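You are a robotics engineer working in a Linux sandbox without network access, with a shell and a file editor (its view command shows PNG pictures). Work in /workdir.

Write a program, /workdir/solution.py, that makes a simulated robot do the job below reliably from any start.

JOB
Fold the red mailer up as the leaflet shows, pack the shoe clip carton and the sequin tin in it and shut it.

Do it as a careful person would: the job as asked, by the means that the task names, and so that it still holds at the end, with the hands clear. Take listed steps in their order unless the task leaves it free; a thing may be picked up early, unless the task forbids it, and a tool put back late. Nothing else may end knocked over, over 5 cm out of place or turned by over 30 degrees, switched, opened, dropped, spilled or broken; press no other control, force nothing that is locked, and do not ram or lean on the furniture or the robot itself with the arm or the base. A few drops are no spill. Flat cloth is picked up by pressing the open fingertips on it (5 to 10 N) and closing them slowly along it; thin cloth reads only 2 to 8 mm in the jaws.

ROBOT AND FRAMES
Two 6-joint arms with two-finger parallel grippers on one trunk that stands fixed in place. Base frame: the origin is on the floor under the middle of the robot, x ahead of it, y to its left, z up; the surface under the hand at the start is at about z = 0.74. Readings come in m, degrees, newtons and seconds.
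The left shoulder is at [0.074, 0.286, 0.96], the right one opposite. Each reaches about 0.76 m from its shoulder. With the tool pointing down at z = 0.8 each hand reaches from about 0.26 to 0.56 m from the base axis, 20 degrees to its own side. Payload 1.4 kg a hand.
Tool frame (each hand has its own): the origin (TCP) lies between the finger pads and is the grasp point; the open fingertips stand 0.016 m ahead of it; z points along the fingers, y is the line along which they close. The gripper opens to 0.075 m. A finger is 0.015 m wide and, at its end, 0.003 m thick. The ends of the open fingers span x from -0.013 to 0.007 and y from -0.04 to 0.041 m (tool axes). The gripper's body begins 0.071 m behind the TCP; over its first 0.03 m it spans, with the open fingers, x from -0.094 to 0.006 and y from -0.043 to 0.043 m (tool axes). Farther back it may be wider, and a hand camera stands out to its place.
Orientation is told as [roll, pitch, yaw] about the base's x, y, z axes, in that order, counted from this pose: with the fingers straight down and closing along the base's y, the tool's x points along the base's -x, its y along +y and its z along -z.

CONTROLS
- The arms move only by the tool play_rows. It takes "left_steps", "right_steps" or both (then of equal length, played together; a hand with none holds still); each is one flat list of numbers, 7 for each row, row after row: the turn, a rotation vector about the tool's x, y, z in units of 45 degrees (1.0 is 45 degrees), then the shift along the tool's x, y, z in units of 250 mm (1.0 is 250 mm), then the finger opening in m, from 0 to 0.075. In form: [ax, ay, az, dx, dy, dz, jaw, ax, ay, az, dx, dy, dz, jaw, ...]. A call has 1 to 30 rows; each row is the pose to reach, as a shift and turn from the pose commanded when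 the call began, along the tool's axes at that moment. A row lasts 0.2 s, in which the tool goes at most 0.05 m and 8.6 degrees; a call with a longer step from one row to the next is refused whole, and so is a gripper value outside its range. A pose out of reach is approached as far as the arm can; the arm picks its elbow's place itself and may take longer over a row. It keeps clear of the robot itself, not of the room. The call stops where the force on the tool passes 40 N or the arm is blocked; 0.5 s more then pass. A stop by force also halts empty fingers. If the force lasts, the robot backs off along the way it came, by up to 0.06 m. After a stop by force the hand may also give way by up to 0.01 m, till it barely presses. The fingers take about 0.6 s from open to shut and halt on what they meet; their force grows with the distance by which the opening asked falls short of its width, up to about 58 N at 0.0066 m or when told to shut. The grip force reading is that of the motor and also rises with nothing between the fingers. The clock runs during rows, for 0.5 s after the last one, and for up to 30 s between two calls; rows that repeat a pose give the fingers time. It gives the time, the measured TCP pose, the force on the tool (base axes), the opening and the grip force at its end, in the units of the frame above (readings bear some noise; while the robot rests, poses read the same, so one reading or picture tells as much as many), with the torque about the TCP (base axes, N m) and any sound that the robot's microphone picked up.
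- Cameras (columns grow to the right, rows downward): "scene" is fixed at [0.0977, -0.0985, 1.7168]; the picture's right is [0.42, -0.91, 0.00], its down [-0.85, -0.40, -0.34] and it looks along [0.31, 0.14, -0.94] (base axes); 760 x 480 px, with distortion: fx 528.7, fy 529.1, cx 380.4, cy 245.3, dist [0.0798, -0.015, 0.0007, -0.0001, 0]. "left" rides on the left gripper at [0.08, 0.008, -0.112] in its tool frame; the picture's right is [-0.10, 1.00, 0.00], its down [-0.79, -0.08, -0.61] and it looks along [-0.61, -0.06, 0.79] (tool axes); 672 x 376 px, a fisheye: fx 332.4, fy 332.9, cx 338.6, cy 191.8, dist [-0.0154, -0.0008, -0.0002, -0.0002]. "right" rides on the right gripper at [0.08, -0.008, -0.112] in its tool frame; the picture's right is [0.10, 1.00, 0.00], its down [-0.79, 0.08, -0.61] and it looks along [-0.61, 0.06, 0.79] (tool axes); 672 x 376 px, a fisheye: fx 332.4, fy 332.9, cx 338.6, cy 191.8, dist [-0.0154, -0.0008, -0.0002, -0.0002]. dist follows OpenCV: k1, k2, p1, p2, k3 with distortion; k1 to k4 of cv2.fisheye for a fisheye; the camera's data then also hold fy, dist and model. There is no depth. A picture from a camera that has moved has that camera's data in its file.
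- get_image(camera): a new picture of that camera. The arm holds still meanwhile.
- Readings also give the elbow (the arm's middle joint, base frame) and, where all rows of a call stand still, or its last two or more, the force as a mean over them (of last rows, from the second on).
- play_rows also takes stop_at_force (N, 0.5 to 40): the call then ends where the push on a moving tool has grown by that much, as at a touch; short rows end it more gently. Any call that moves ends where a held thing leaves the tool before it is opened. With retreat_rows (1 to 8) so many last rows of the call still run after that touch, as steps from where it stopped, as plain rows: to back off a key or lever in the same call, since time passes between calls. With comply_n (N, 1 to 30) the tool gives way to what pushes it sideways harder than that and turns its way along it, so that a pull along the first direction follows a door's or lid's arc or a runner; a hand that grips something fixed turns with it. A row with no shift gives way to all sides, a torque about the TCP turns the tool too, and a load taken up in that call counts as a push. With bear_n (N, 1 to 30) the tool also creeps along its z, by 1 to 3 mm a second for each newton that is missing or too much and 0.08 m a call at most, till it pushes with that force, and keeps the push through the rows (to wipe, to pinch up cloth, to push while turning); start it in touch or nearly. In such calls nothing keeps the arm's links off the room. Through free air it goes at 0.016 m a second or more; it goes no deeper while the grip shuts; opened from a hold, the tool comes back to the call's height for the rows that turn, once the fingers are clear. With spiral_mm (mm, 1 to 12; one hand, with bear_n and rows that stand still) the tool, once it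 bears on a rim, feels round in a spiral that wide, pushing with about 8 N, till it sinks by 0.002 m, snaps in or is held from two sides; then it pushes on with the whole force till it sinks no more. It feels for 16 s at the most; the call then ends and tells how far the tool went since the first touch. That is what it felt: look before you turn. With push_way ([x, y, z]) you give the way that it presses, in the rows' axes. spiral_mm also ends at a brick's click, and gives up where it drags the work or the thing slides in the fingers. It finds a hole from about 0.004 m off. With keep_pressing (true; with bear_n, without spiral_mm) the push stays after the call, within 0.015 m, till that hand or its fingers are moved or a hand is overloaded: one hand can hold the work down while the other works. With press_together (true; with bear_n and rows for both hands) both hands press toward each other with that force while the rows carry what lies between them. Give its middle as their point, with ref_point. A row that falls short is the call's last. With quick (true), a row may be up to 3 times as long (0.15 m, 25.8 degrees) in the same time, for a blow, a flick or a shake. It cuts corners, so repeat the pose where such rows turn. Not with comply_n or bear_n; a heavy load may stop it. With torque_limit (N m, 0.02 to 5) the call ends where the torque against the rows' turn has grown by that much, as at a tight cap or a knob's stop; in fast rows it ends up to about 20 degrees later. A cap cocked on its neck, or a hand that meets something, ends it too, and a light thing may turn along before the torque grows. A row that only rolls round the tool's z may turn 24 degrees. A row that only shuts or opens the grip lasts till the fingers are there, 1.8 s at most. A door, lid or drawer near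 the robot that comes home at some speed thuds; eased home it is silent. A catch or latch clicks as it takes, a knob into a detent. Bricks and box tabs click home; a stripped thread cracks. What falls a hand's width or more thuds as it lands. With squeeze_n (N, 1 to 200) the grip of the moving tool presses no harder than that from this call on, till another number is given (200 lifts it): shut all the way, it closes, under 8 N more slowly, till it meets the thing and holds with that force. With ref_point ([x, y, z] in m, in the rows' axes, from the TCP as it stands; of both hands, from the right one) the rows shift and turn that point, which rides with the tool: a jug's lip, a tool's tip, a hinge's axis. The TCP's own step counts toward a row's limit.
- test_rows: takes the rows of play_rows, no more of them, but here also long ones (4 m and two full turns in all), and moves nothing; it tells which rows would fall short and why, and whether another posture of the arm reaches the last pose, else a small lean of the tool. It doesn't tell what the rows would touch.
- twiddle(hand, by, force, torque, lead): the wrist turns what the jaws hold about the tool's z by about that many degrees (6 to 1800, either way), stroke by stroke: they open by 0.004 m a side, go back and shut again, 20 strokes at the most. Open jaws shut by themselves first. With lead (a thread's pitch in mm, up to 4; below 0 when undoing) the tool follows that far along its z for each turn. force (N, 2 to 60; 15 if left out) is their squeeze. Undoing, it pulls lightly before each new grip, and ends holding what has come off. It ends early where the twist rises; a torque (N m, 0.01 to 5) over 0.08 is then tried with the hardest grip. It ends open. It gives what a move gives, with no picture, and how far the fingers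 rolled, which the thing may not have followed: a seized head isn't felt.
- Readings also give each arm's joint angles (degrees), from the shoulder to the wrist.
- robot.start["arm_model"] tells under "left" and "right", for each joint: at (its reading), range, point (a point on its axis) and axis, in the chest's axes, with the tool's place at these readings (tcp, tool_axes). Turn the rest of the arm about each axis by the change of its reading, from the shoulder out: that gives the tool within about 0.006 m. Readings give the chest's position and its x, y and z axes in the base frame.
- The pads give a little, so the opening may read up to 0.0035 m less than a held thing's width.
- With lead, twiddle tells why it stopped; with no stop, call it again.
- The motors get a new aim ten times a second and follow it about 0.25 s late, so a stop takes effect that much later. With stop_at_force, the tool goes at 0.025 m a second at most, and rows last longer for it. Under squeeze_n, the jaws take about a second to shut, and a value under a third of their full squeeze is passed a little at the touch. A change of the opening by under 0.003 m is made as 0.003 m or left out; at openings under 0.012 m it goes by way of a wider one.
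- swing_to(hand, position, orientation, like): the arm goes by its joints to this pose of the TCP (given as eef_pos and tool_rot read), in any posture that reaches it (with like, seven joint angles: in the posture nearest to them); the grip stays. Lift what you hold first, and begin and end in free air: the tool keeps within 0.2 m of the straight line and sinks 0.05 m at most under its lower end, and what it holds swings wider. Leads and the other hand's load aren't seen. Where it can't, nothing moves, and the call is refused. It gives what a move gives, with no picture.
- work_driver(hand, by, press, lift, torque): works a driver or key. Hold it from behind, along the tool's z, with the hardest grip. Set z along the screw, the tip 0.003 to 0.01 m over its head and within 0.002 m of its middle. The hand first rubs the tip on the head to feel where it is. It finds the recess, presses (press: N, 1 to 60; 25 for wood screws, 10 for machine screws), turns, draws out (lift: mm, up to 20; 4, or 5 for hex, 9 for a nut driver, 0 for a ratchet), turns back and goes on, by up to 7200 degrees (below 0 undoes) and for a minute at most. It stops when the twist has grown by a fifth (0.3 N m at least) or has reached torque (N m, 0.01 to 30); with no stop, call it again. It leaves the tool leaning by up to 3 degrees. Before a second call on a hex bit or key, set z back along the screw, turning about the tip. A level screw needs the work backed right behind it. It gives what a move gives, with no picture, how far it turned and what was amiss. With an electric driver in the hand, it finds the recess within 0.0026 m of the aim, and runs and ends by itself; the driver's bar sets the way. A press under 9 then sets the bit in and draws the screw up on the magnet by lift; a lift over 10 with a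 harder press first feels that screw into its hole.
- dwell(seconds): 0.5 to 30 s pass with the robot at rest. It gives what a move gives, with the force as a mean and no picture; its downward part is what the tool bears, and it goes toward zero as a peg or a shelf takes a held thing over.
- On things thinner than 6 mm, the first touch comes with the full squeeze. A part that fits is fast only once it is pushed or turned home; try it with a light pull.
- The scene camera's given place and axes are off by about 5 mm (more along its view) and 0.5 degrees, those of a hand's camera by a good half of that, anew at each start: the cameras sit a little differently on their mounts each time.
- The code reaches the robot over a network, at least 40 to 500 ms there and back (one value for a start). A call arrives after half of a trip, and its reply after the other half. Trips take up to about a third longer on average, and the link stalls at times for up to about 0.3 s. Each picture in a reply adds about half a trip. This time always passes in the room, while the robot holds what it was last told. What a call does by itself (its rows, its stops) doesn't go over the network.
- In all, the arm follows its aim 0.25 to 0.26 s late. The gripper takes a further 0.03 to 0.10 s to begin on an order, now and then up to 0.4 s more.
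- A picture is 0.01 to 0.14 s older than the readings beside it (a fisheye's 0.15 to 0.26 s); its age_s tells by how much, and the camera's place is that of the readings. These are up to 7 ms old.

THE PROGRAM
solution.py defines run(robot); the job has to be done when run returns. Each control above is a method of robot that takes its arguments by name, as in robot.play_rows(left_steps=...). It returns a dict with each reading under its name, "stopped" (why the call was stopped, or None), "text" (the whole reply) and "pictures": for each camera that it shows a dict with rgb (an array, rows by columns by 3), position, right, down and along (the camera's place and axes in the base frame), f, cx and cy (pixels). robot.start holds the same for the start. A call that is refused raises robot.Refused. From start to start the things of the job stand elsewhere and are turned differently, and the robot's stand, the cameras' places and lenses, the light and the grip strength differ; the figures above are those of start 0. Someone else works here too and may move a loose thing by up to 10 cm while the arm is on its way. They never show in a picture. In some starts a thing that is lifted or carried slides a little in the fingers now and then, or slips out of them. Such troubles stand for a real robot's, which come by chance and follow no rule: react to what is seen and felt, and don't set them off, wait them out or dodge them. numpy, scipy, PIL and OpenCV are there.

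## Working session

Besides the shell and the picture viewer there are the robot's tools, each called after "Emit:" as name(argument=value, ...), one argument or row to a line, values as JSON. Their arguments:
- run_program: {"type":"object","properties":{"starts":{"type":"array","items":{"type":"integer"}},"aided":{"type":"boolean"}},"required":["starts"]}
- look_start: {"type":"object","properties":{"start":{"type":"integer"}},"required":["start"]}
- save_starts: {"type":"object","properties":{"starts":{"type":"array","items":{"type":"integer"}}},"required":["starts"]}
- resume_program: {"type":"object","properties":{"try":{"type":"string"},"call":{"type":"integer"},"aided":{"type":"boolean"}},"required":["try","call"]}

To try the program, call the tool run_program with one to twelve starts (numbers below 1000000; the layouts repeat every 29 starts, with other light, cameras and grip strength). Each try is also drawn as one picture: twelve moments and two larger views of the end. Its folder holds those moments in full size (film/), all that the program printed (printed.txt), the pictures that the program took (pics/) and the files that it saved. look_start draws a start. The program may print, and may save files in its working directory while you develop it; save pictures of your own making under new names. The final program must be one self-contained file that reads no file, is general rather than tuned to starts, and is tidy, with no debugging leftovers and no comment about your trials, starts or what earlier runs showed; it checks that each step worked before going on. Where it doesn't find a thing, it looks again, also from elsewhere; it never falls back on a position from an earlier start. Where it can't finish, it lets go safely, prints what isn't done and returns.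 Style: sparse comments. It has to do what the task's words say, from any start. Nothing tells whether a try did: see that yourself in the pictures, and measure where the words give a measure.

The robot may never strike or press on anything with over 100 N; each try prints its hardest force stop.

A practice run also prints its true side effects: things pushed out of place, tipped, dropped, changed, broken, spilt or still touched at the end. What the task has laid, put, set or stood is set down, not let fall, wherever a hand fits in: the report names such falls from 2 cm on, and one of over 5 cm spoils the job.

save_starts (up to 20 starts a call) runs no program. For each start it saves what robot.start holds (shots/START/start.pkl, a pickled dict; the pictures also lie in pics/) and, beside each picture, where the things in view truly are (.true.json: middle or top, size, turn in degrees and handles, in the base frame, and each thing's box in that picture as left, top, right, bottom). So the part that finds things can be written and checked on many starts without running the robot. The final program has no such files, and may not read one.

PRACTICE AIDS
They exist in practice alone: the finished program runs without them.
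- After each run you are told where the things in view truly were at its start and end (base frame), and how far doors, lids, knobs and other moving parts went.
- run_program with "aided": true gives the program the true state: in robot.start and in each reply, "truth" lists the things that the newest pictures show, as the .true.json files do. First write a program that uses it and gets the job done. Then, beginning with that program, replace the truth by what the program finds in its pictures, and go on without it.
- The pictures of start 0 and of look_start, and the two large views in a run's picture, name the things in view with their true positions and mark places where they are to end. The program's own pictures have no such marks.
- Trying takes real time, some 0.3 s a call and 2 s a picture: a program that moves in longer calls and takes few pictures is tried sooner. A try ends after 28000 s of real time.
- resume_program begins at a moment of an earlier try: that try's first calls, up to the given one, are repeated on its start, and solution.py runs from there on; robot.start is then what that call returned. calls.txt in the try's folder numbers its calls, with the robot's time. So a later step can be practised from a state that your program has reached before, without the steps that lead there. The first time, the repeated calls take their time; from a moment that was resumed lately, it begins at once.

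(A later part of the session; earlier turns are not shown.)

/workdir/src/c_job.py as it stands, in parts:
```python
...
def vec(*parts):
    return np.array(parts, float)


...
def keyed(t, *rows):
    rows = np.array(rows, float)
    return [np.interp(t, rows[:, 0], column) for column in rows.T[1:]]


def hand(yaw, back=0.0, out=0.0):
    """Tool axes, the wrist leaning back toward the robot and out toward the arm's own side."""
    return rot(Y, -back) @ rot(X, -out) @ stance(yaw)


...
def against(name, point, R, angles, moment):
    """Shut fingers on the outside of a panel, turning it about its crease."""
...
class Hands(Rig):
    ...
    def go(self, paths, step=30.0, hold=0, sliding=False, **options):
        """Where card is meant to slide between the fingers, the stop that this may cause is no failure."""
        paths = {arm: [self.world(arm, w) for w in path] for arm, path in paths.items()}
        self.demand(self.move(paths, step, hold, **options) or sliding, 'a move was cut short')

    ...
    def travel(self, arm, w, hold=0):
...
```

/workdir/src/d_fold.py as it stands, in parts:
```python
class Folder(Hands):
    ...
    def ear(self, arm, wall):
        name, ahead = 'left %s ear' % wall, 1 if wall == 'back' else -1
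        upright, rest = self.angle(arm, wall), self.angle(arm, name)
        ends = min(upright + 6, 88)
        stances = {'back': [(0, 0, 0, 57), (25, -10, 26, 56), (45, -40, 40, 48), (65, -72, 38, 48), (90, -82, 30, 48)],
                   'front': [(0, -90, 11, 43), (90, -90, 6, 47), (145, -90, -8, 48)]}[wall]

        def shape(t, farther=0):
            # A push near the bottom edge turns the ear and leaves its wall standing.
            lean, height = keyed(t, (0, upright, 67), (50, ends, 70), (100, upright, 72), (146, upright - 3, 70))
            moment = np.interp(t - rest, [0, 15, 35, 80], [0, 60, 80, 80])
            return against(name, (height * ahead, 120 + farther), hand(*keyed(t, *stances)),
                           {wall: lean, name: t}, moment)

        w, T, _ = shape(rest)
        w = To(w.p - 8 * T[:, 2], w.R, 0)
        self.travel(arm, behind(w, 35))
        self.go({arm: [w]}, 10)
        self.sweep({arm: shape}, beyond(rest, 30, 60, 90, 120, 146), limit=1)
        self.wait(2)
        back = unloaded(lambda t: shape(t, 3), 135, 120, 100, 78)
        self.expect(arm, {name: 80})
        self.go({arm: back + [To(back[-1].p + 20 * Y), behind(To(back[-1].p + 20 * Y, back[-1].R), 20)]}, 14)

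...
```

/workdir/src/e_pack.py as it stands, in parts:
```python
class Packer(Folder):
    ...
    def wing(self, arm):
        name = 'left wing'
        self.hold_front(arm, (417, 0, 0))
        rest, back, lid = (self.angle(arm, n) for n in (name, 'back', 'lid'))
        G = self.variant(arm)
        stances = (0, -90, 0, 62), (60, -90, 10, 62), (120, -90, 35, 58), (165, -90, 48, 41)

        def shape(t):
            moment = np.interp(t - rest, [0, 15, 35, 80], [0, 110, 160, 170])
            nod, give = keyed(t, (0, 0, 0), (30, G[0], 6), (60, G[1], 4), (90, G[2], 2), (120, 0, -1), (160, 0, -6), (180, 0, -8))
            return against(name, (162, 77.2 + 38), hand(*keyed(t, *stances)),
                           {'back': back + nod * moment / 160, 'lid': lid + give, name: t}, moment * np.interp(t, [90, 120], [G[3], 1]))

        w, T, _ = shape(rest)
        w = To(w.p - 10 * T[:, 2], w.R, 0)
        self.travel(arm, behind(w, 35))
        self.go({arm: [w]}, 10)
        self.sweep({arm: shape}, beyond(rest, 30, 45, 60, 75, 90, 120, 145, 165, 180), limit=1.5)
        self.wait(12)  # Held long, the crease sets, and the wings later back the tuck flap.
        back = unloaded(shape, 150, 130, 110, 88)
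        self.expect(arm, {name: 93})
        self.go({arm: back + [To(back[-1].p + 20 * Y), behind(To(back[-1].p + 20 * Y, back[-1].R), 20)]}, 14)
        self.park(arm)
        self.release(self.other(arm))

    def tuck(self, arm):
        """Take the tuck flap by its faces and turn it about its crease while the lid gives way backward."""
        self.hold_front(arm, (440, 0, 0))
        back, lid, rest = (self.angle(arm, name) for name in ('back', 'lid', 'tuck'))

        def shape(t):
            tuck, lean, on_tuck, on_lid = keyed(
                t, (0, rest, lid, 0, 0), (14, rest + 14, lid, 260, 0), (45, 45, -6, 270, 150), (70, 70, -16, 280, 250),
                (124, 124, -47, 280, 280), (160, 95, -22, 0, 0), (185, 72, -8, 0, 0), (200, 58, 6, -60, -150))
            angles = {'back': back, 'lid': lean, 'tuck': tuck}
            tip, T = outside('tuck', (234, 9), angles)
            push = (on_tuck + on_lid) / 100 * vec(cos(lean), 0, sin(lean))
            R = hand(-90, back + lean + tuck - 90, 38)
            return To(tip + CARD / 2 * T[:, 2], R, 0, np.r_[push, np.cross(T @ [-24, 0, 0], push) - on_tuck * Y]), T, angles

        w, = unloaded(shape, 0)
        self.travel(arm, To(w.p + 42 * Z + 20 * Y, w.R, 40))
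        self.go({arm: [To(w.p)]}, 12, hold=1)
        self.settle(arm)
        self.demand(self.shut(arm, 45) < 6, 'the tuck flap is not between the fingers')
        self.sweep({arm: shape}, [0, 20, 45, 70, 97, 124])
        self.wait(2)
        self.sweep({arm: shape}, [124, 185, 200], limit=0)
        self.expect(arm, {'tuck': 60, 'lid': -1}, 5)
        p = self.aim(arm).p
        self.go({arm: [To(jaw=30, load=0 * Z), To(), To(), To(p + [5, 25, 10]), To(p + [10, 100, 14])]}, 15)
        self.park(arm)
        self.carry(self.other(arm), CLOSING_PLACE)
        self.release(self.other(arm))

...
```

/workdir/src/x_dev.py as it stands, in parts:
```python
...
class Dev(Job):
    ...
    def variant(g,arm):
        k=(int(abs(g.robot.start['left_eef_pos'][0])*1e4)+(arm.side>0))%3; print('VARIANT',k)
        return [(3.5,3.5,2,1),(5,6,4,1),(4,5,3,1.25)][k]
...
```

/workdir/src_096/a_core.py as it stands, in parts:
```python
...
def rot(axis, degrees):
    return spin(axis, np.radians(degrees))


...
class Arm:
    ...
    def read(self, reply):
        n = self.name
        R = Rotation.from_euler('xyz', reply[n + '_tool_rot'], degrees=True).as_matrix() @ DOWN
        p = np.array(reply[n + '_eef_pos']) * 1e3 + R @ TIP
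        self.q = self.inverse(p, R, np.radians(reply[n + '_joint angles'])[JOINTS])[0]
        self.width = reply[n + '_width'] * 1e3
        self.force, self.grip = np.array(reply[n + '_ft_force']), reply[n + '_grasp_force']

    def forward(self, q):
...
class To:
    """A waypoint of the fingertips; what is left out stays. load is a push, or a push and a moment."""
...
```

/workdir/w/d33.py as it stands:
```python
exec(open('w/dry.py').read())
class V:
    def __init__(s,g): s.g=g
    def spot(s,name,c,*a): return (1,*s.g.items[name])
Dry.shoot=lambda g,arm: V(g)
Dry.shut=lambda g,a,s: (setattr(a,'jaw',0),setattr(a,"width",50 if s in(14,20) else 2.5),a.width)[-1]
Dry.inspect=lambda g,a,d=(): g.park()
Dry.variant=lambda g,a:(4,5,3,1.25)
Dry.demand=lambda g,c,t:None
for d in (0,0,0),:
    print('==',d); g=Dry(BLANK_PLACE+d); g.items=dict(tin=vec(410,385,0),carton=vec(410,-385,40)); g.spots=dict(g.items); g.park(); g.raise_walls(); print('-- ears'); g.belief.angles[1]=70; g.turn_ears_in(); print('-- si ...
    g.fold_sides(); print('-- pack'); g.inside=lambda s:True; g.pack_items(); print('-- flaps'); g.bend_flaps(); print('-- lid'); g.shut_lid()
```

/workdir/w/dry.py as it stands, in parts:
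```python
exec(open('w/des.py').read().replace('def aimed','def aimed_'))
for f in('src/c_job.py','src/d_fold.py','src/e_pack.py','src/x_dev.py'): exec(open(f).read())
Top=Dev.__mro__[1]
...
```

```bash
cd /workdir && sed -n '1,156p' src/d_fold.py
```

```text
class Folder(Hands):
    """From the flat blank to the open box."""

    def __init__(self, robot):
        super().__init__(robot)
        self.locked = set()

    def survey(self):
        """Find the flat blank."""
        belief = self.belief
        for arm in self.arms:
            self.anchor(arm)
        for x, y, back in VANTAGES:
            self.go({arm: [self.fixed(arm, vec(x, y, 200), hand(0, back, 5), OPEN)] for arm in self.arms}, 36, hold=2)
            views = [self.shoot(arm) for arm in (None, *self.arms)]
            found = [belief.search([view], reach=100) for view in views]
            areas = [view.overlap(unfold(x[:3], x[3:])) for view, x in zip(views, found)]
            if max(areas) > 35e3:
                belief.reset(belief.PLACE, found[np.argmax(areas)][:3], [15, 15, 4])
                return
        raise Failed('the mailer is nowhere to be seen')

    def calibrate(self, *poses):
        """Learn the arms' and cameras' errors from pictures of the flat blank."""
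        belief = self.belief
        x, y = np.clip(belief.place[:2], [360, -90], [440, 90])
        for u, v, height, yaw, lean, toward in poses:
            paths = {}
            for arm in self.arms:
                w = self.fixed(arm, vec(x + u, y * arm.side + v, height), stance(yaw, lean, toward), OPEN)
                paths[arm] = [To(w.p + 10 * Z, w.R, OPEN), To(w.p, step=5)]
            self.go(paths, hold=2)
            for arm in self.arms:
                self.learn(arm)
            for view in [self.shoot(arm) for arm in self.arms]:
                belief.absorb(view)
        belief.absorb(self.shoot(None))

    def near(self, goal, by):
        return np.abs((self.belief.place - goal) * [1, 1, 3]).max() < by

    def drag(self, goal):
        """Slide the blank to another place under two fingertips."""
        def touch(arm, place):
            p = vec(place[0], place[1] * arm.side, 3) + rot(Z, place[2] * arm.side) @ (118 * Y)
            return self.fixed(arm, p, hand(-20, np.interp(p[0], [270, 380, 500], [-18, 6, 18]), 16), 0)

        def shape(arm, t):
            w, way = touch(arm, start + (goal - start) * t / length), touch(arm, goal).p - touch(arm, start).p
            return To(w.p, w.R, 0, 2.4 * way / max(np.linalg.norm(way), 10) - 6 * Z), np.eye(3), {}

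        for arm in self.arms:
            w = touch(arm, self.belief.place)
            self.travel(arm, To(w.p + 45 * Z, w.R, 0), hold=1)
        self.look(*self.arms)
        start = self.belief.place.copy()
        length = np.linalg.norm((goal - start) * [1, 1, 2])
        self.go({arm: [To(w.p + 9 * Z, w.R, step=10), To(w.p, step=4), To(load=-6 * Z)]
                 for arm in self.arms for w in [touch(arm, start)]}, hold=1)
        stops = [*np.linspace(0, length, int(length // 35) + 2), length, length]
        self.sweep({arm: partial(shape, arm) for arm in self.arms}, stops, limit=vec(2.5, 2.5, 0))
        self.go({arm: self.lift_off(arm, 40) for arm in self.arms})
        self.belief.reset(self.belief.PLACE, goal, [6, 6, 3])

    def prise_front(self, arm):
        self.prise(arm, (-51.5, 40), -X, 58.5, hand(-90), 19)
        self.expect(arm, {'front': 16})

    def lift_front(self, holder):
        """Get a finger under the front wall's edge and push the wall up."""
        pusher, R = self.other(holder), hand(-92, 23, 46)

        def shape(t):
            r, over = keyed(t, (66, 58.5, 13), (92, 44, 0))
            moment, skew = keyed(t, (14, 340, 35), (36, 300, 25), (70, 280, 8), (90, 280, -10), (108, 280, -20))
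            moment *= np.clip((t - rest) / 22, 0, 1)
            T = rot(Y, t)
            edge = vec(-51.5, 55, CARD / 2) + T @ [-r, 0, -CARD / 2]
            tip = edge + min(over, (edge[2] - 11) / -R[2, 2]) * R[:, 2]
            return To(tip + 25 * R[:, 1], R, 50, moment / r * T @ [sin(skew) / cos(skew), 0, 1]), T, {'front': t}

        self.hold(holder, 12, 15, hand(-30, -16, 38), 0, 19)
        rest = self.angle(pusher, 'front')
        w, = unloaded(shape, rest)
        self.travel(pusher, To(w.p + [0, 10, 45], R, OPEN), hold=2)
        self.look(pusher)
        self.go({pusher: [To(w.p + [-11, 0, 22], jaw=50), To(w.p + [-10, 0, 0], step=5)]})
        self.settle(pusher)
        self.sweep({pusher: shape}, beyond(rest, 25, 38, 55, 72, 86, 95), limit=1.5)
        self.go({pusher: unloaded(shape, 90, 72, 48)}, 12)
        self.expect(holder, {'front': 50})
        self.go({pusher: [behind(self.aim(pusher), 50)], holder: self.lift_off(holder)})

    def prise_wing(self, arm):
        self.prise(arm, (170, 77.2), Y, 49.3, hand(0, 34, 0), 16)
        self.expect(arm, {'left wing': 16})

    def lift_back(self, lifter):
        """Get a finger under the wing and raise the back wall by the lid."""
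        holder, rest = self.other(lifter), self.angle(lifter, 'back')

        def shape(t):
            r, v, sweep, toe, jaw, moment = keyed(
                t, (0, 114, 92, -17, -21, 75, 340), (12, 111, 78, -12, -22, 75, 340), (30, 106, 60, -2, -23, 75, 340),
                (45, 104, 58, 8, -19, 70, 320), (70, 104, 58, 20, -6, 50, 270), (90, 104, 58, 24, 4, 40, 270))
            T = rot(Y, -t)
            R = aimed(slant(T, sweep, toe), -rot(Y, -min(t, 21 + 0.7 * t))[:, 2])
            tip = np.maximum(vec(51.5, v, CARD / 2) + T @ [r, 0, -CARD / 2], [-99, 0, 3])
            moment *= np.clip((t - rest) / 12, 0, 1)
            return To(tip - jaw / 2 * R[:, 1], R, jaw, moment / r * T[:, 2]), T, {'back': t}

        def beside(t):
            w, = unloaded(shape, t)
            return To(w.p - (1.3 * t + 62) * w.R[:, 2] * [1, 1, min(t / 20, 1)], w.R, w.jaw)

        self.hold(holder, -3, 45, hand(-92, 2, 24), 0, 20)
        start = max(rest - 12, 0)
        w = beside(start)
        self.travel(lifter, To(w.p + 25 * Z, w.R, w.jaw))
        self.go({lifter: [To(w.p + 5 * Z)]}, 8)
        self.settle(lifter)
        self.go({lifter: [w, *unloaded(shape, start)]}, 8)
        self.sweep({lifter: shape}, beyond(start, 15, 35, 55, 78), limit=1.5)
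        self.wait(2)
        self.expect(holder, {'back': 38})
        self.go({lifter: unloaded(shape, 70, 55, 42, 30) + [beside(30)]}, 16)
        self.go({holder: self.lift_off(holder)})

    def bend(self, wall, arm):
        """Take a wall by its ear and bend it well over. The hand bears straight down, so nothing slides."""
        name, (ahead, end) = 'left %s ear' % wall, (1, 142) if wall == 'back' else (-1, 150)
        rest, ear = self.angle(arm, wall), self.angle(arm, name)

        def shape(t, moment=0, push=9, toe=None):
            toe = np.interp(t, [40, 55, 90, 120, 140, 150], [24, 14, 0, -8, -18, -26]) if toe is None else toe
            T = rot(Y, -ahead * t) @ rot(X, toe)
            tip = vec(51.5 * ahead, 85, CARD / 2) + T @ [28 * ahead, 26, 0]
            couple = np.cross(vec(51.5 * ahead, 70, 0) - tip, -push * Z) - ahead * moment * Y
            return To(tip, T @ rot(Y, 90 * ahead) @ hand(-90, 0, 54), load=np.r_[-push * Z, couple])

        at, rest = shape(rest, toe=ear).p, max(rest, 54) if wall == 'front' else rest
        w = shape(rest)
        self.travel(arm, behind(To(at, w.R, 40), 50))
        self.go({arm: [To(at)]}, 10, hold=1)
        self.settle(arm, within=2)
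        self.demand(1 < self.shut(arm, 50) < 6, 'the ear is not between the fingers')
        self.go({arm: [w]}, 6)
        for angles in np.linspace(rest + 8, 100, 6), np.linspace(108, end, 5):
            self.go({arm: [shape(t, np.interp(t, [rest, rest + 25, 130, 142], [0, 290, 290, 400])) for t in angles]}, 8)
        self.wait(3)
        self.go({arm: [shape(t, (t - end + 62) * 3.5) for t in np.linspace(end - 10, end - 60, 6)]}, 12)
        self.expect(arm, {wall: end - 64, name: 0, **({'left wing': 1} if wall == 'back' else {})})
        self.release(arm)
```

```bash
cd /workdir && grep -E "MISS" runs/103_start*/log.txt | cut -c1-150; for s in 29 41 55; do echo == $s; sed -n '/shutting the lid/,$p' runs/103_start$s/log.txt | cut -c1-150; done; sed -n '/    def prise/,$p' src/c_job.py
```

```text
runs/103_start31/log.txt:#116 prise l[-67 40 52]e[0 0 0] MISS2 | fr16 box[403 -1 17 0] 
runs/103_start41/log.txt:#122 prise l[-67 40 52]e[-1 -1 1] MISS3 | fr16 
== 29
== #664 t1256 shutting the lid
#670 lower_lid r[14 0 171]e[2 0 3] | lid3 tu70 
#671 lower_lid r[-1 0 158]e[1 0 1] | lid11 tu86 
#673 lower_lid r[-13 0 148]e[3 0 3] l[44 0 103]e[-1 -1 2] | lid17 tu91 
#674 lower_lid r[-23 0 136]e[5 0 4] l[39 0 98]e[0 0 -1] | lid24 tu99 
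#675 lower_lid r[-31 0 121]e[2 0 1] l[35 0 92]e[-1 1 -1] | lid36 tu109 
#676 lower_lid r[-36 0 106]e[3 1 2] l[33 0 87]e[-1 2 -1] | lid44 tu116 
#677 lower_lid r[-39 0 94]e[-2 1 0] l[30 0 84]e[-2 2 -3] | lid55 
#678 lower_lid r[-39 0 82]e[1 -1 2] l[27 0 81]e[2 1 -2] | lid60 box[416 1 23 0] 
#679 lower_lid r[-42 0 78]e[5 -2 3] l[25 0 79]e[4 0 1] | lid62 
#680 lower_lid r[-45 0 73]e[7 -1 3] l[23 0 76]e[5 0 2] | lid65 
#681 lower_lid r[-32 12 112]e[-1 0 0] | fr89 lid86 tu94 box[409 -2 22 0] 
#684 close r[-34 12 63]e[-4 3 0] | lid92 tu88 
#691 inspect see0.87 t1  off[6.3 7.3 0.4] rt-4 ri+15 |  
== #691 t1301 end [409 -2 22] [89 91 92 88 89 89 90 85 94 103 89 89 90 91 88 103]
== 41
== #722 t1469 shutting the lid
#728 lower_lid r[38 0 183]e[-2 2 0] | tu64 
#729 lower_lid r[22 0 174]e[2 0 0] | lid-1 tu74 
#730 lower_lid r[6 0 162]e[-3 1 -2] | lid10 tu84 
#732 lower_lid r[-10 0 150]e[-1 1 -1] l[45 0 104]e[-2 1 1] | lid19 tu91 
#733 lower_lid r[-23 0 136]e[2 1 2] l[39 0 98]e[0 1 1] | lid26 tu97 
#734 lower_lid r[-31 0 121]e[-2 1 -2] l[35 0 92]e[-3 0 0] | lid38 tu103 
#735 lower_lid r[-36 0 106]e[-1 1 -1] l[33 0 87]e[-5 0 2] | lid46 tu109 
#736 lower_lid r[-39 0 94]e[-1 1 -1] l[30 0 84]e[-4 0 1] | lid54 tu116 
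#737 lower_lid r[-39 0 82]e[5 0 4] l[27 0 81]e[4 0 2] | lid59 box[424 1 23 0] 
#738 lower_lid r[-42 0 78]e[7 0 4] l[25 0 79]e[5 0 3] | lid61 
#739 lower_lid r[-45 0 73]e[2 1 -1] l[23 0 76]e[4 0 -1] | lid73 tu102 
#740 lower_lid r[-32 12 112]e[-1 0 0] | lid91 tu88 
#741 lower_lid r[-32 12 80]e[-13 4 -12] |  
#743 close r[-34 12 63]e[-11 4 0] |  
#750 inspect see0.86 t1  off[-4.5  3.5 -0. ] tu-4 li+10 ri+9 |  
== #750 t1520 end [424 2 24] [89 91 92 88 89 89 90 85 94 103 89 89 90 91 89 103]
== 55
== #702 t1486 shutting the lid
#707 lower_lid r[31 0 183]e[1 1 0] | tu62 
#708 lower_lid r[14 0 171]e[0 -1 1] | lid2 tu75 
#709 lower_lid r[-1 0 159]e[-4 0 -3] | lid13 tu86 
#711 lower_lid r[-13 0 148]e[-2 0 -2] l[44 0 103]e[-2 1 0] | lid19 tu91 
#712 lower_lid r[-23 0 136]e[2 0 0] l[39 0 98]e[0 1 0] | lid24 tu97 
#713 lower_lid r[-31 0 121]e[-1 1 -2] l[35 0 92]e[-2 1 0] | lid35 tu101 
#714 lower_lid r[-36 0 106]e[0 2 0] l[33 0 87]e[-2 1 0] | lid43 tu106 
#715 lower_lid r[-39 0 94]e[2 2 1] l[30 0 84]e[-1 1 0] | lid49 tu113 
#716 lower_lid r[-39 0 82]e[1 3 1] l[27 0 81]e[-1 1 -1] | lid56 tu116 
#717 lower_lid r[-42 0 78]e[3 1 1] l[25 0 79]e[1 2 0] | lid58 
#718 lower_lid r[-45 0 73]e[3 1 0] l[23 0 76]e[4 -2 0] | lid62 
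#719 lower_lid r[-32 12 112]e[1 0 0] | lid86 tu93 box[412 -5 24 0] 
#720 lower_lid r[-32 12 80]e[-11 1 -8] |  
#722 close r[-34 12 63]e[-9 0 -3] | lid92 tu88 
#729 inspect see0.89 t1  off[-3.   5.1  0.4] ri+13 |  
== #729 t1536 end [412 -4 24] [89 91 92 88 89 89 90 85 95 103 89 89 90 89 91 103]
    def prise(self, arm, crease, way, length, R, push):
        """Pin the card at a crease with one finger, catch the flap's edge with the other and roll the hand to lift it."""
        def rolled(angle, width):
            T = rot(np.cross(way, Z), angle)
            half = width / 2 * T @ way
            pin = vec(*crease, CARD + 6 * abs(R[2, 0])) - np.clip(width - length, 0, 5) * way
            return To(pin + half, T @ R, load=np.r_[-push * Z, np.cross(half, push * Z) * (1 if angle > 0 else 0.2)])

        wide = min(length + 11, OPEN)
        w = rolled(-2, wide)
        self.travel(arm, To(w.p + 45 * Z, w.R, OPEN))
        self.go({arm: [To(w.p + 30 * Z, step=12)]}, hold=2)
        self.look(arm)
        self.go({arm: [To(w.p + 7 * Z, w.R, wide)]}, 6)
        self.settle(arm)
        self.go({arm: [To(w.p, step=4), w]}, hold=1)
        self.go({arm: [To(rolled(-2, length + 5).p, jaw=length + gap) for gap in (6, 2, -7)]}, hold=4, squeeze_n=26)
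        for angles in [7], [14], [21, 28, 35]:
            self.go({arm: [rolled(angle, max(arm.width + 3, length)) for angle in angles]}, 5)
        self.wait(3)
        w = rolled(35, length)
        self.go({arm: [To(load=w.load / 4), To(jaw=min(length + 4, OPEN), load=0 * Z), To(),
                       To(w.p - 15 * w.R[:, 2], step=8), To(w.p - 15 * w.R[:, 2] + 20 * Z)]})
```

View /workdir/runs/103_start55/film.png

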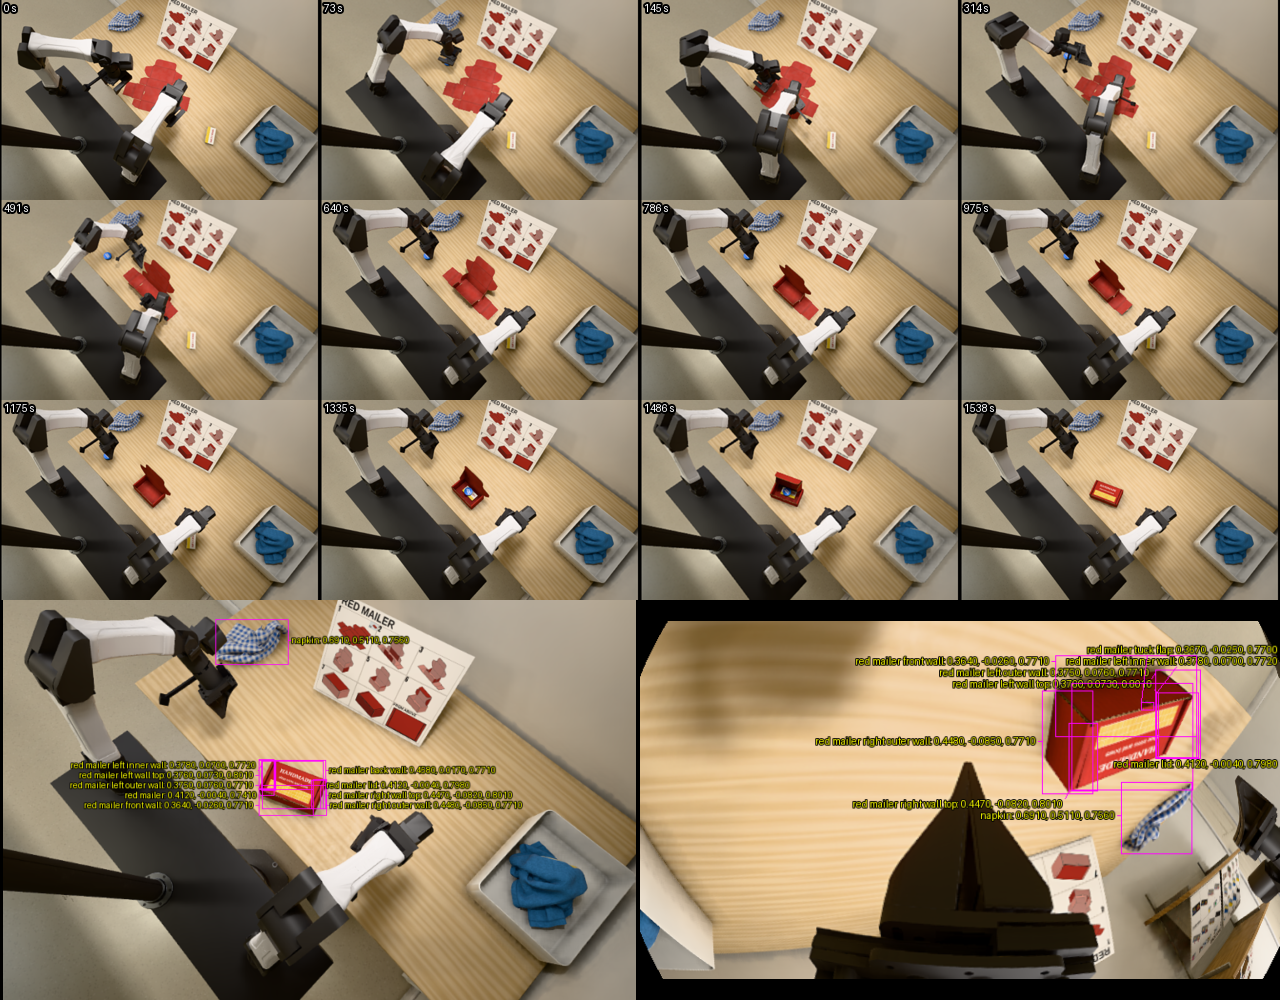

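```bash
cd /workdir && cp -r src src_103 && python - <<'EOF'
p='src/e_pack.py'; s=open(p).read()
old=s[s.index("        G = self.variant(arm)\n"):s.index("        w, T, _ = shape(rest)\n        w = To(w.p - 10 * T[:, 2], w.R, 0)")]
new='''        stances = (0, -90, 0, 62), (60, -90, 10, 62), (120, -90, 35, 58), (165, -90, 48, 41)
        fresh = np.interp(rest, [10, 30], [1, 0])

        def shape(t):
            # A fresh crease is stiff enough to pull the back wall and the lid forward.
            moment = np.interp(t - rest, [0, 15, 35, 80], [0, 110, 160, 170])
            nod, give = fresh * vec(*keyed(t, (0, 0, 0), (30, 4, 6), (60, 4.5, 4), (90, 2.5, 2), (120, 0, 0)))
            give -= np.interp(t, [90, 120, 160, 180], [0, 1, 6, 8])
            return against(name, (162, 77.2 + 38), hand(*keyed(t, *stances)),
                           {'back': back + nod * moment / 160, 'lid': lid + give, name: t}, moment)

'''
s=s.replace(old,new)
a='''        self.travel(arm, To(w.p + 42 * Z + 20 * Y, w.R, 40))
        self.go({arm: [To(w.p)]}, 12, hold=1)
'''
b='''        self.travel(arm, To(w.p + 42 * Z + 20 * Y, rot(Y, -6) @ w.R, 40))
        self.go({arm: [To(w.p, w.R)]}, 12, hold=1)
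'''
assert a in s; s=s.replace(a,b); open(p,'w').write(s)
EOF
sed -n '/def wing/,/def tuck/p' src/e_pack.py; timeout 500 python w/d33.py 2>&1 | sed -n '/-- flaps/,$p' | head -24; sed -n '208,368p' src/d_fold.py
```

```text
    def wing(self, arm):
        name = 'left wing'
        self.hold_front(arm, (417, 0, 0))
        rest, back, lid = (self.angle(arm, n) for n in (name, 'back', 'lid'))
        stances = (0, -90, 0, 62), (60, -90, 10, 62), (120, -90, 35, 58), (165, -90, 48, 41)
        fresh = np.interp(rest, [10, 30], [1, 0])

        def shape(t):
            # A fresh crease is stiff enough to pull the back wall and the lid forward.
            moment = np.interp(t - rest, [0, 15, 35, 80], [0, 110, 160, 170])
            nod, give = fresh * vec(*keyed(t, (0, 0, 0), (30, 4, 6), (60, 4.5, 4), (90, 2.5, 2), (120, 0, 0)))
            give -= np.interp(t, [90, 120, 160, 180], [0, 1, 6, 8])
            return against(name, (162, 77.2 + 38), hand(*keyed(t, *stances)),
                           {'back': back + nod * moment / 160, 'lid': lid + give, name: t}, moment)

        w, T, _ = shape(rest)
        w = To(w.p - 10 * T[:, 2], w.R, 0)
        self.travel(arm, behind(w, 35))
        self.go({arm: [w]}, 10)
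        self.sweep({arm: shape}, beyond(rest, 30, 45, 60, 75, 90, 120, 145, 165, 180), limit=1.5)
        self.wait(12)  # Held long, the crease sets, and the wings later back the tuck flap.
        back = unloaded(shape, 150, 130, 110, 88)
        self.expect(arm, {name: 93})
        self.go({arm: back + [To(back[-1].p + 20 * Y), behind(To(back[-1].p + 20 * Y, back[-1].R), 20)]}, 14)
        self.park(arm)
        self.release(self.other(arm))

    def tuck(self, arm):
-- flaps
carry:169 r fr0 tip-fr0
carry:170 r fr0 rt8 ri8 tip-fr0
hold_front:191 r fr0 rt8 ri8 tip-fr0
wing:165 l lw0@[47 43 113] tip-lw0@[26 55 114]
release:174 r fr0@[-59 38 46] rt8@[-59 38 46] ri8@[-59 38 46] tip-fr0@[-59 38 46]
carry:169 l fr0 tip-fr0
carry:170 l fr0 lt8 li8 tip-fr0
hold_front:191 l fr0 lt8 li8 tip-fr0
wing:165 r rw0@[54 43 113] tip-rw0@[34 55 117]
release:174 l fr0@[-59 38 46] lt8@[-59 38 46] li8@[-59 38 46] tip-fr0@[-59 38 46]
carry:169 r fr0@[-59 38 47] tip-fr0@[-59 38 47]
carry:170 r fr0 rt8 ri8 tip-fr0
hold_front:191 r fr0 rt8 ri8 tip-fr0
  route tuck:185 l n36 t0.1 room 109..5..5
tuck:186 l MISS-21@[92 9 178] J14(4)@[89 23 201] ext7@[92 9 178]
  sweep20 l ext44 tu0
  sweep45 l tu0
  sweep70 l tu0
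  sweep97 l tu0
  sweep124 l tu0
  sweep185 l tu0
  sweep200 l tu0
tuck:194 l tu3@[25 9 171]
        w, T, _ = shape(rest)
        w = To(w.p - 8 * T[:, 2], w.R, 0)
        self.travel(arm, behind(w, 35))
        self.go({arm: [w]}, 10)
        self.sweep({arm: shape}, beyond(rest, 30, 60, 90, 120, 146), limit=1)
        self.wait(2)
        back = unloaded(lambda t: shape(t, 3), 135, 120, 100, 78)
        self.expect(arm, {name: 80})
        self.go({arm: back + [To(back[-1].p + 20 * Y), behind(To(back[-1].p + 20 * Y, back[-1].R), 20)]}, 14)

    def ears(self, arm):
        holder = self.other(arm)
        self.grip_front(holder)
        self.carry(holder, BOX_PLACE)
        for wall in 'back', 'front':
            if self.angle(arm, 'left %s ear' % wall) < EAR_IN:
                self.park(arm)
                self.look(arm, doubtful=['back'])
                self.ear(arm, wall)
        self.park(arm)
        self.release(holder)

    def prise_side(self, arm):
        self.prise(arm, (-28, 147.3), Y, 64.1, hand(0, 18, 0), 18)
        self.expect(arm, {'left inner': 17})

    def steady(self, arm):
        """Hold the mailer down by its back ear. Returns the waypoints that then set the back wall upright."""
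        def shape(t, ear=90):
            T = rot(Y, 90 - t)
            at = vec(51.5, 85, CARD / 2) + T @ [-28 * sin(ear), 28 * cos(ear), 37]
            moment = np.interp(t, [rest, 88], [0, 130])
            return To(at, T @ hand(0, 55, 0), load=np.r_[-8 * Z, (8 * (51.5 - at[0]) - moment) * Y])

        rest = min(self.angle(arm, 'back'), 87)
        w = shape(rest, self.angle(arm, 'left back ear'))
        self.travel(arm, To(w.p + [-12, 0, 36], w.R, 36))
        self.go({arm: [To(w.p)]}, 12, hold=1)
        self.demand(1 < self.shut(arm, 35) < 12, 'the ear is not between the fingers')
        self.go({arm: [To(load=-4 * Z), shape(rest) if arm.width < 6 else To(load=-7 * Z)]}, 8)
        return [shape(t) for t in np.linspace(rest, 88, 4)[1:]] if arm.width < 6 else [To()]

    def flap(self, outer, top, inner, reach):
        """A point on the outside of the inner wall, the wall's axes (normal last) and the angles."""
        angles = {'left outer': outer, 'left top': top, 'left inner': inner}
        return *outside('left inner', (-18, 154.1 + reach), angles), angles

    def raise_side(self, arm):
        rest = [self.angle(arm, 'left ' + name) for name in ('outer', 'top', 'inner')]

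        def shape(t):
            bend = np.interp(t, [0, 30], [0, 11])
            tip, T, angles = self.flap(rest[0] + t, rest[1] + bend, rest[2] + bend, 38)
            R = hand(0, 0, np.interp(t, [0, 40, 80], [69, 62, 52]))
            return To(tip - 25 * R[:, 1], R, 50, np.interp(t, [0, 30], [0, 2]) * T[:, 2]), T, angles

        self.hold(self.other(arm), -8, 37, hand(-90, 15, 11), 0, 14)
        R = hand(0, 0, 69)
        self.travel(arm, To(vec(-18, 222, 25) - 25 * R[:, 1], R, 50))
        self.go({arm: [To(vec(-18, 222, 8) - 25 * R[:, 1])]}, 6)
        self.settle(arm)
        self.go({arm: [To(vec(-18, 220, 3.3) - 25 * R[:, 1]), To(vec(-18, 192, 3.8) - 25 * R[:, 1])]}, 6)
        self.sweep({arm: shape}, [0, 15, 35, 60, 80], limit=1)
        back = unloaded(shape, 65, 50, 35, 20)
        self.expect(arm, {'left outer': 35, 'left top': rest[1] + 2, 'left inner': rest[2] + 2}, 6)
        self.go({arm: back + [behind(back[-1], 35)]}, 16)
        self.go({self.other(arm): self.lift_off(self.other(arm), 30)})

    def stand_side(self, arm):
        """Where the flap is bent over already, the outer finger stands the wall up and the other passes over the flap."""
        rest = self.angle(arm, 'left outer')

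        def shape(t):
            outer, out, jaw = keyed(t, (20, 20, 69, OPEN), (45, 45, 53, OPEN), (65, 65, 38, OPEN), (90, 90, 38, 68),
                                    (115, 90, 34, 50))
            angles, R = {'left outer': outer}, hand(0, 22, out)
            tip, T = outside('left outer', (-14, 138), angles)
            return To(tip - jaw / 2 * R[:, 1], R, jaw, np.interp(t - rest, [0, 40], [0, 3.8]) * T[:, 2]), T, angles

        w, T, _ = shape(rest)
        w = To(w.p - 8 * T[:, 2], w.R, OPEN)
        self.travel(arm, behind(w, 40))
        self.go({arm: [w]}, 10)
        self.sweep({arm: shape}, beyond(rest, 65, 90, 115), limit=1)

    def roll_side(self, arm, upright):
        rest = [self.angle(arm, 'left ' + name) for name in ('outer', 'top', 'inner')]
        bent = min(rest[1] + rest[2], 60)
        start = rest[0] + bent

        def shape(t):
            outer = np.interp(t, [start, start + 50, 115 + bent], [rest[0], rest[0] + 28, 90]) if t < 180 else 90
            fold = t - outer
            tip, T, angles = self.flap(outer, fold / 2, fold / 2, 37)
            out, back = keyed(t, (60, 52, 10), (130, 50, 18), (155, 30, 22), (180, 18, 24), (210, 7, 24), (260, 0, 22))
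            R = hand(0, back, out)
            tip = tip + np.interp(t, [150, 220], [3, 0]) * R[:, 1] + 6 * sin(back) * max(0, -T[2, 2]) * Z
            jaw = np.clip((91 - tip[1]) / R[1, 1], 12, 50) if t > 180 else 50
            push = np.interp(t, [start, start + 50], [0, 2]) + np.interp(t - bent, [115, 145], [0, 2.5])
            return To(tip + jaw / 2 * R[:, 1], R, jaw, push * T[:, 2] if t < 180 else -4 * Z), T, angles

        if bent < 60:
            w, T, _ = shape(start)
            self.travel(arm, To(w.p - 22 * T[:, 2], w.R, 50))
            self.sweep({arm: shape}, [start, start + 25] + [t for t in range(105, 186, 20) if t > start + 35], limit=1.5)
        else:
            self.stand_side(arm)
        self.sweep({arm: shape}, [185, 205], limit=0)
        self.go({self.other(arm): upright}, 8, hold=1)
        self.expect(arm, {'back': 88})
        self.sweep({arm: shape}, [205, 230, 260], limit=0, sliding=True)

    def pinch_side(self, arm):
        """Squeeze the double wall together and roll the grip inward, which levers the tab down into its slot."""
        def rolled(angle):
            return vec(-17, 83 + 20 * sin(angle), 21), rot(X, angle) @ hand(0, 21)

        self.go({arm: [To(*rolled(0), 18, 0 * Z)]}, 6, sliding=True)
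        for angle in 0, -5, 2, -5, 0:
            self.go({arm: [To(*rolled(angle), 8.8)]}, 6, hold=4, sliding=True, squeeze_n=200)
            if arm.width < 11.5:
                break
        self.demand(arm.width < 11.5, 'the inner wall does not go home')
        self.go({arm: [To(*rolled(0), 0, -8 * Z)]}, 6, hold=4, sliding=True, squeeze_n=26)
        self.expect(arm, {'left outer': 90, 'left top': 84, 'left inner': 95, 'left front ear': 90, 'left back ear': 90}, 1)
        self.release(self.other(arm), vec(-12, 0, 38))
        self.park(self.other(arm))
        for angle in range(5, 26, 4):
            clicked = 'click' in self.heard
            self.go({arm: [To(*rolled(angle), load=vec(0, 0, -10, 750, 0, 0))]}, 6, hold=2, sliding=True)
            if clicked:
                break
        self.go({arm: [To(load=vec(0, 0, -4, 500, 0, 0)), To(), To(jaw=arm.width + 14, load=vec(0, 0, 0, 400, 0, 0))]},
                hold=3, sliding=True)
        self.go({arm: [To(*rolled(0), 40, 0 * Z), To(), behind(To(*rolled(0)), 55)]}, 12)

    def click_side(self, arm, force):
        """Press on the top of the double wall, so that its tab clicks home."""
        self.travel(arm, To(vec(-4, 81, 82), hand(-90, 10, 3), 0))
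        self.go({arm: [To(vec(-4, 81, 70))]}, 6)
        self.settle(arm)
        self.go({arm: [To(vec(-4, 81, 62))]}, 4)
        for push in 7, 14, force:
            self.go({arm: [To(load=-push * Z)]}, hold=2)
        self.wait(1.5)
        self.go({arm: self.lift_off(arm, 30)})

    def lock_side(self, place, arm):
        if self.angle(arm, 'left outer') < 80:
            self.heard = ''
            self.roll_side(arm, self.steady(self.other(arm)))
            self.pinch_side(arm)
            self.inspect(arm, ['left top', 'back'])
        if self.angle(arm, 'left outer') > 80:
            self.hold_front(arm, place)
            self.click_side(arm, 20)
            if 'click' not in self.heard:
                self.click_side(arm, 24)
            self.locked.add(arm)
            self.park(arm)
            self.release(self.other(arm))
```

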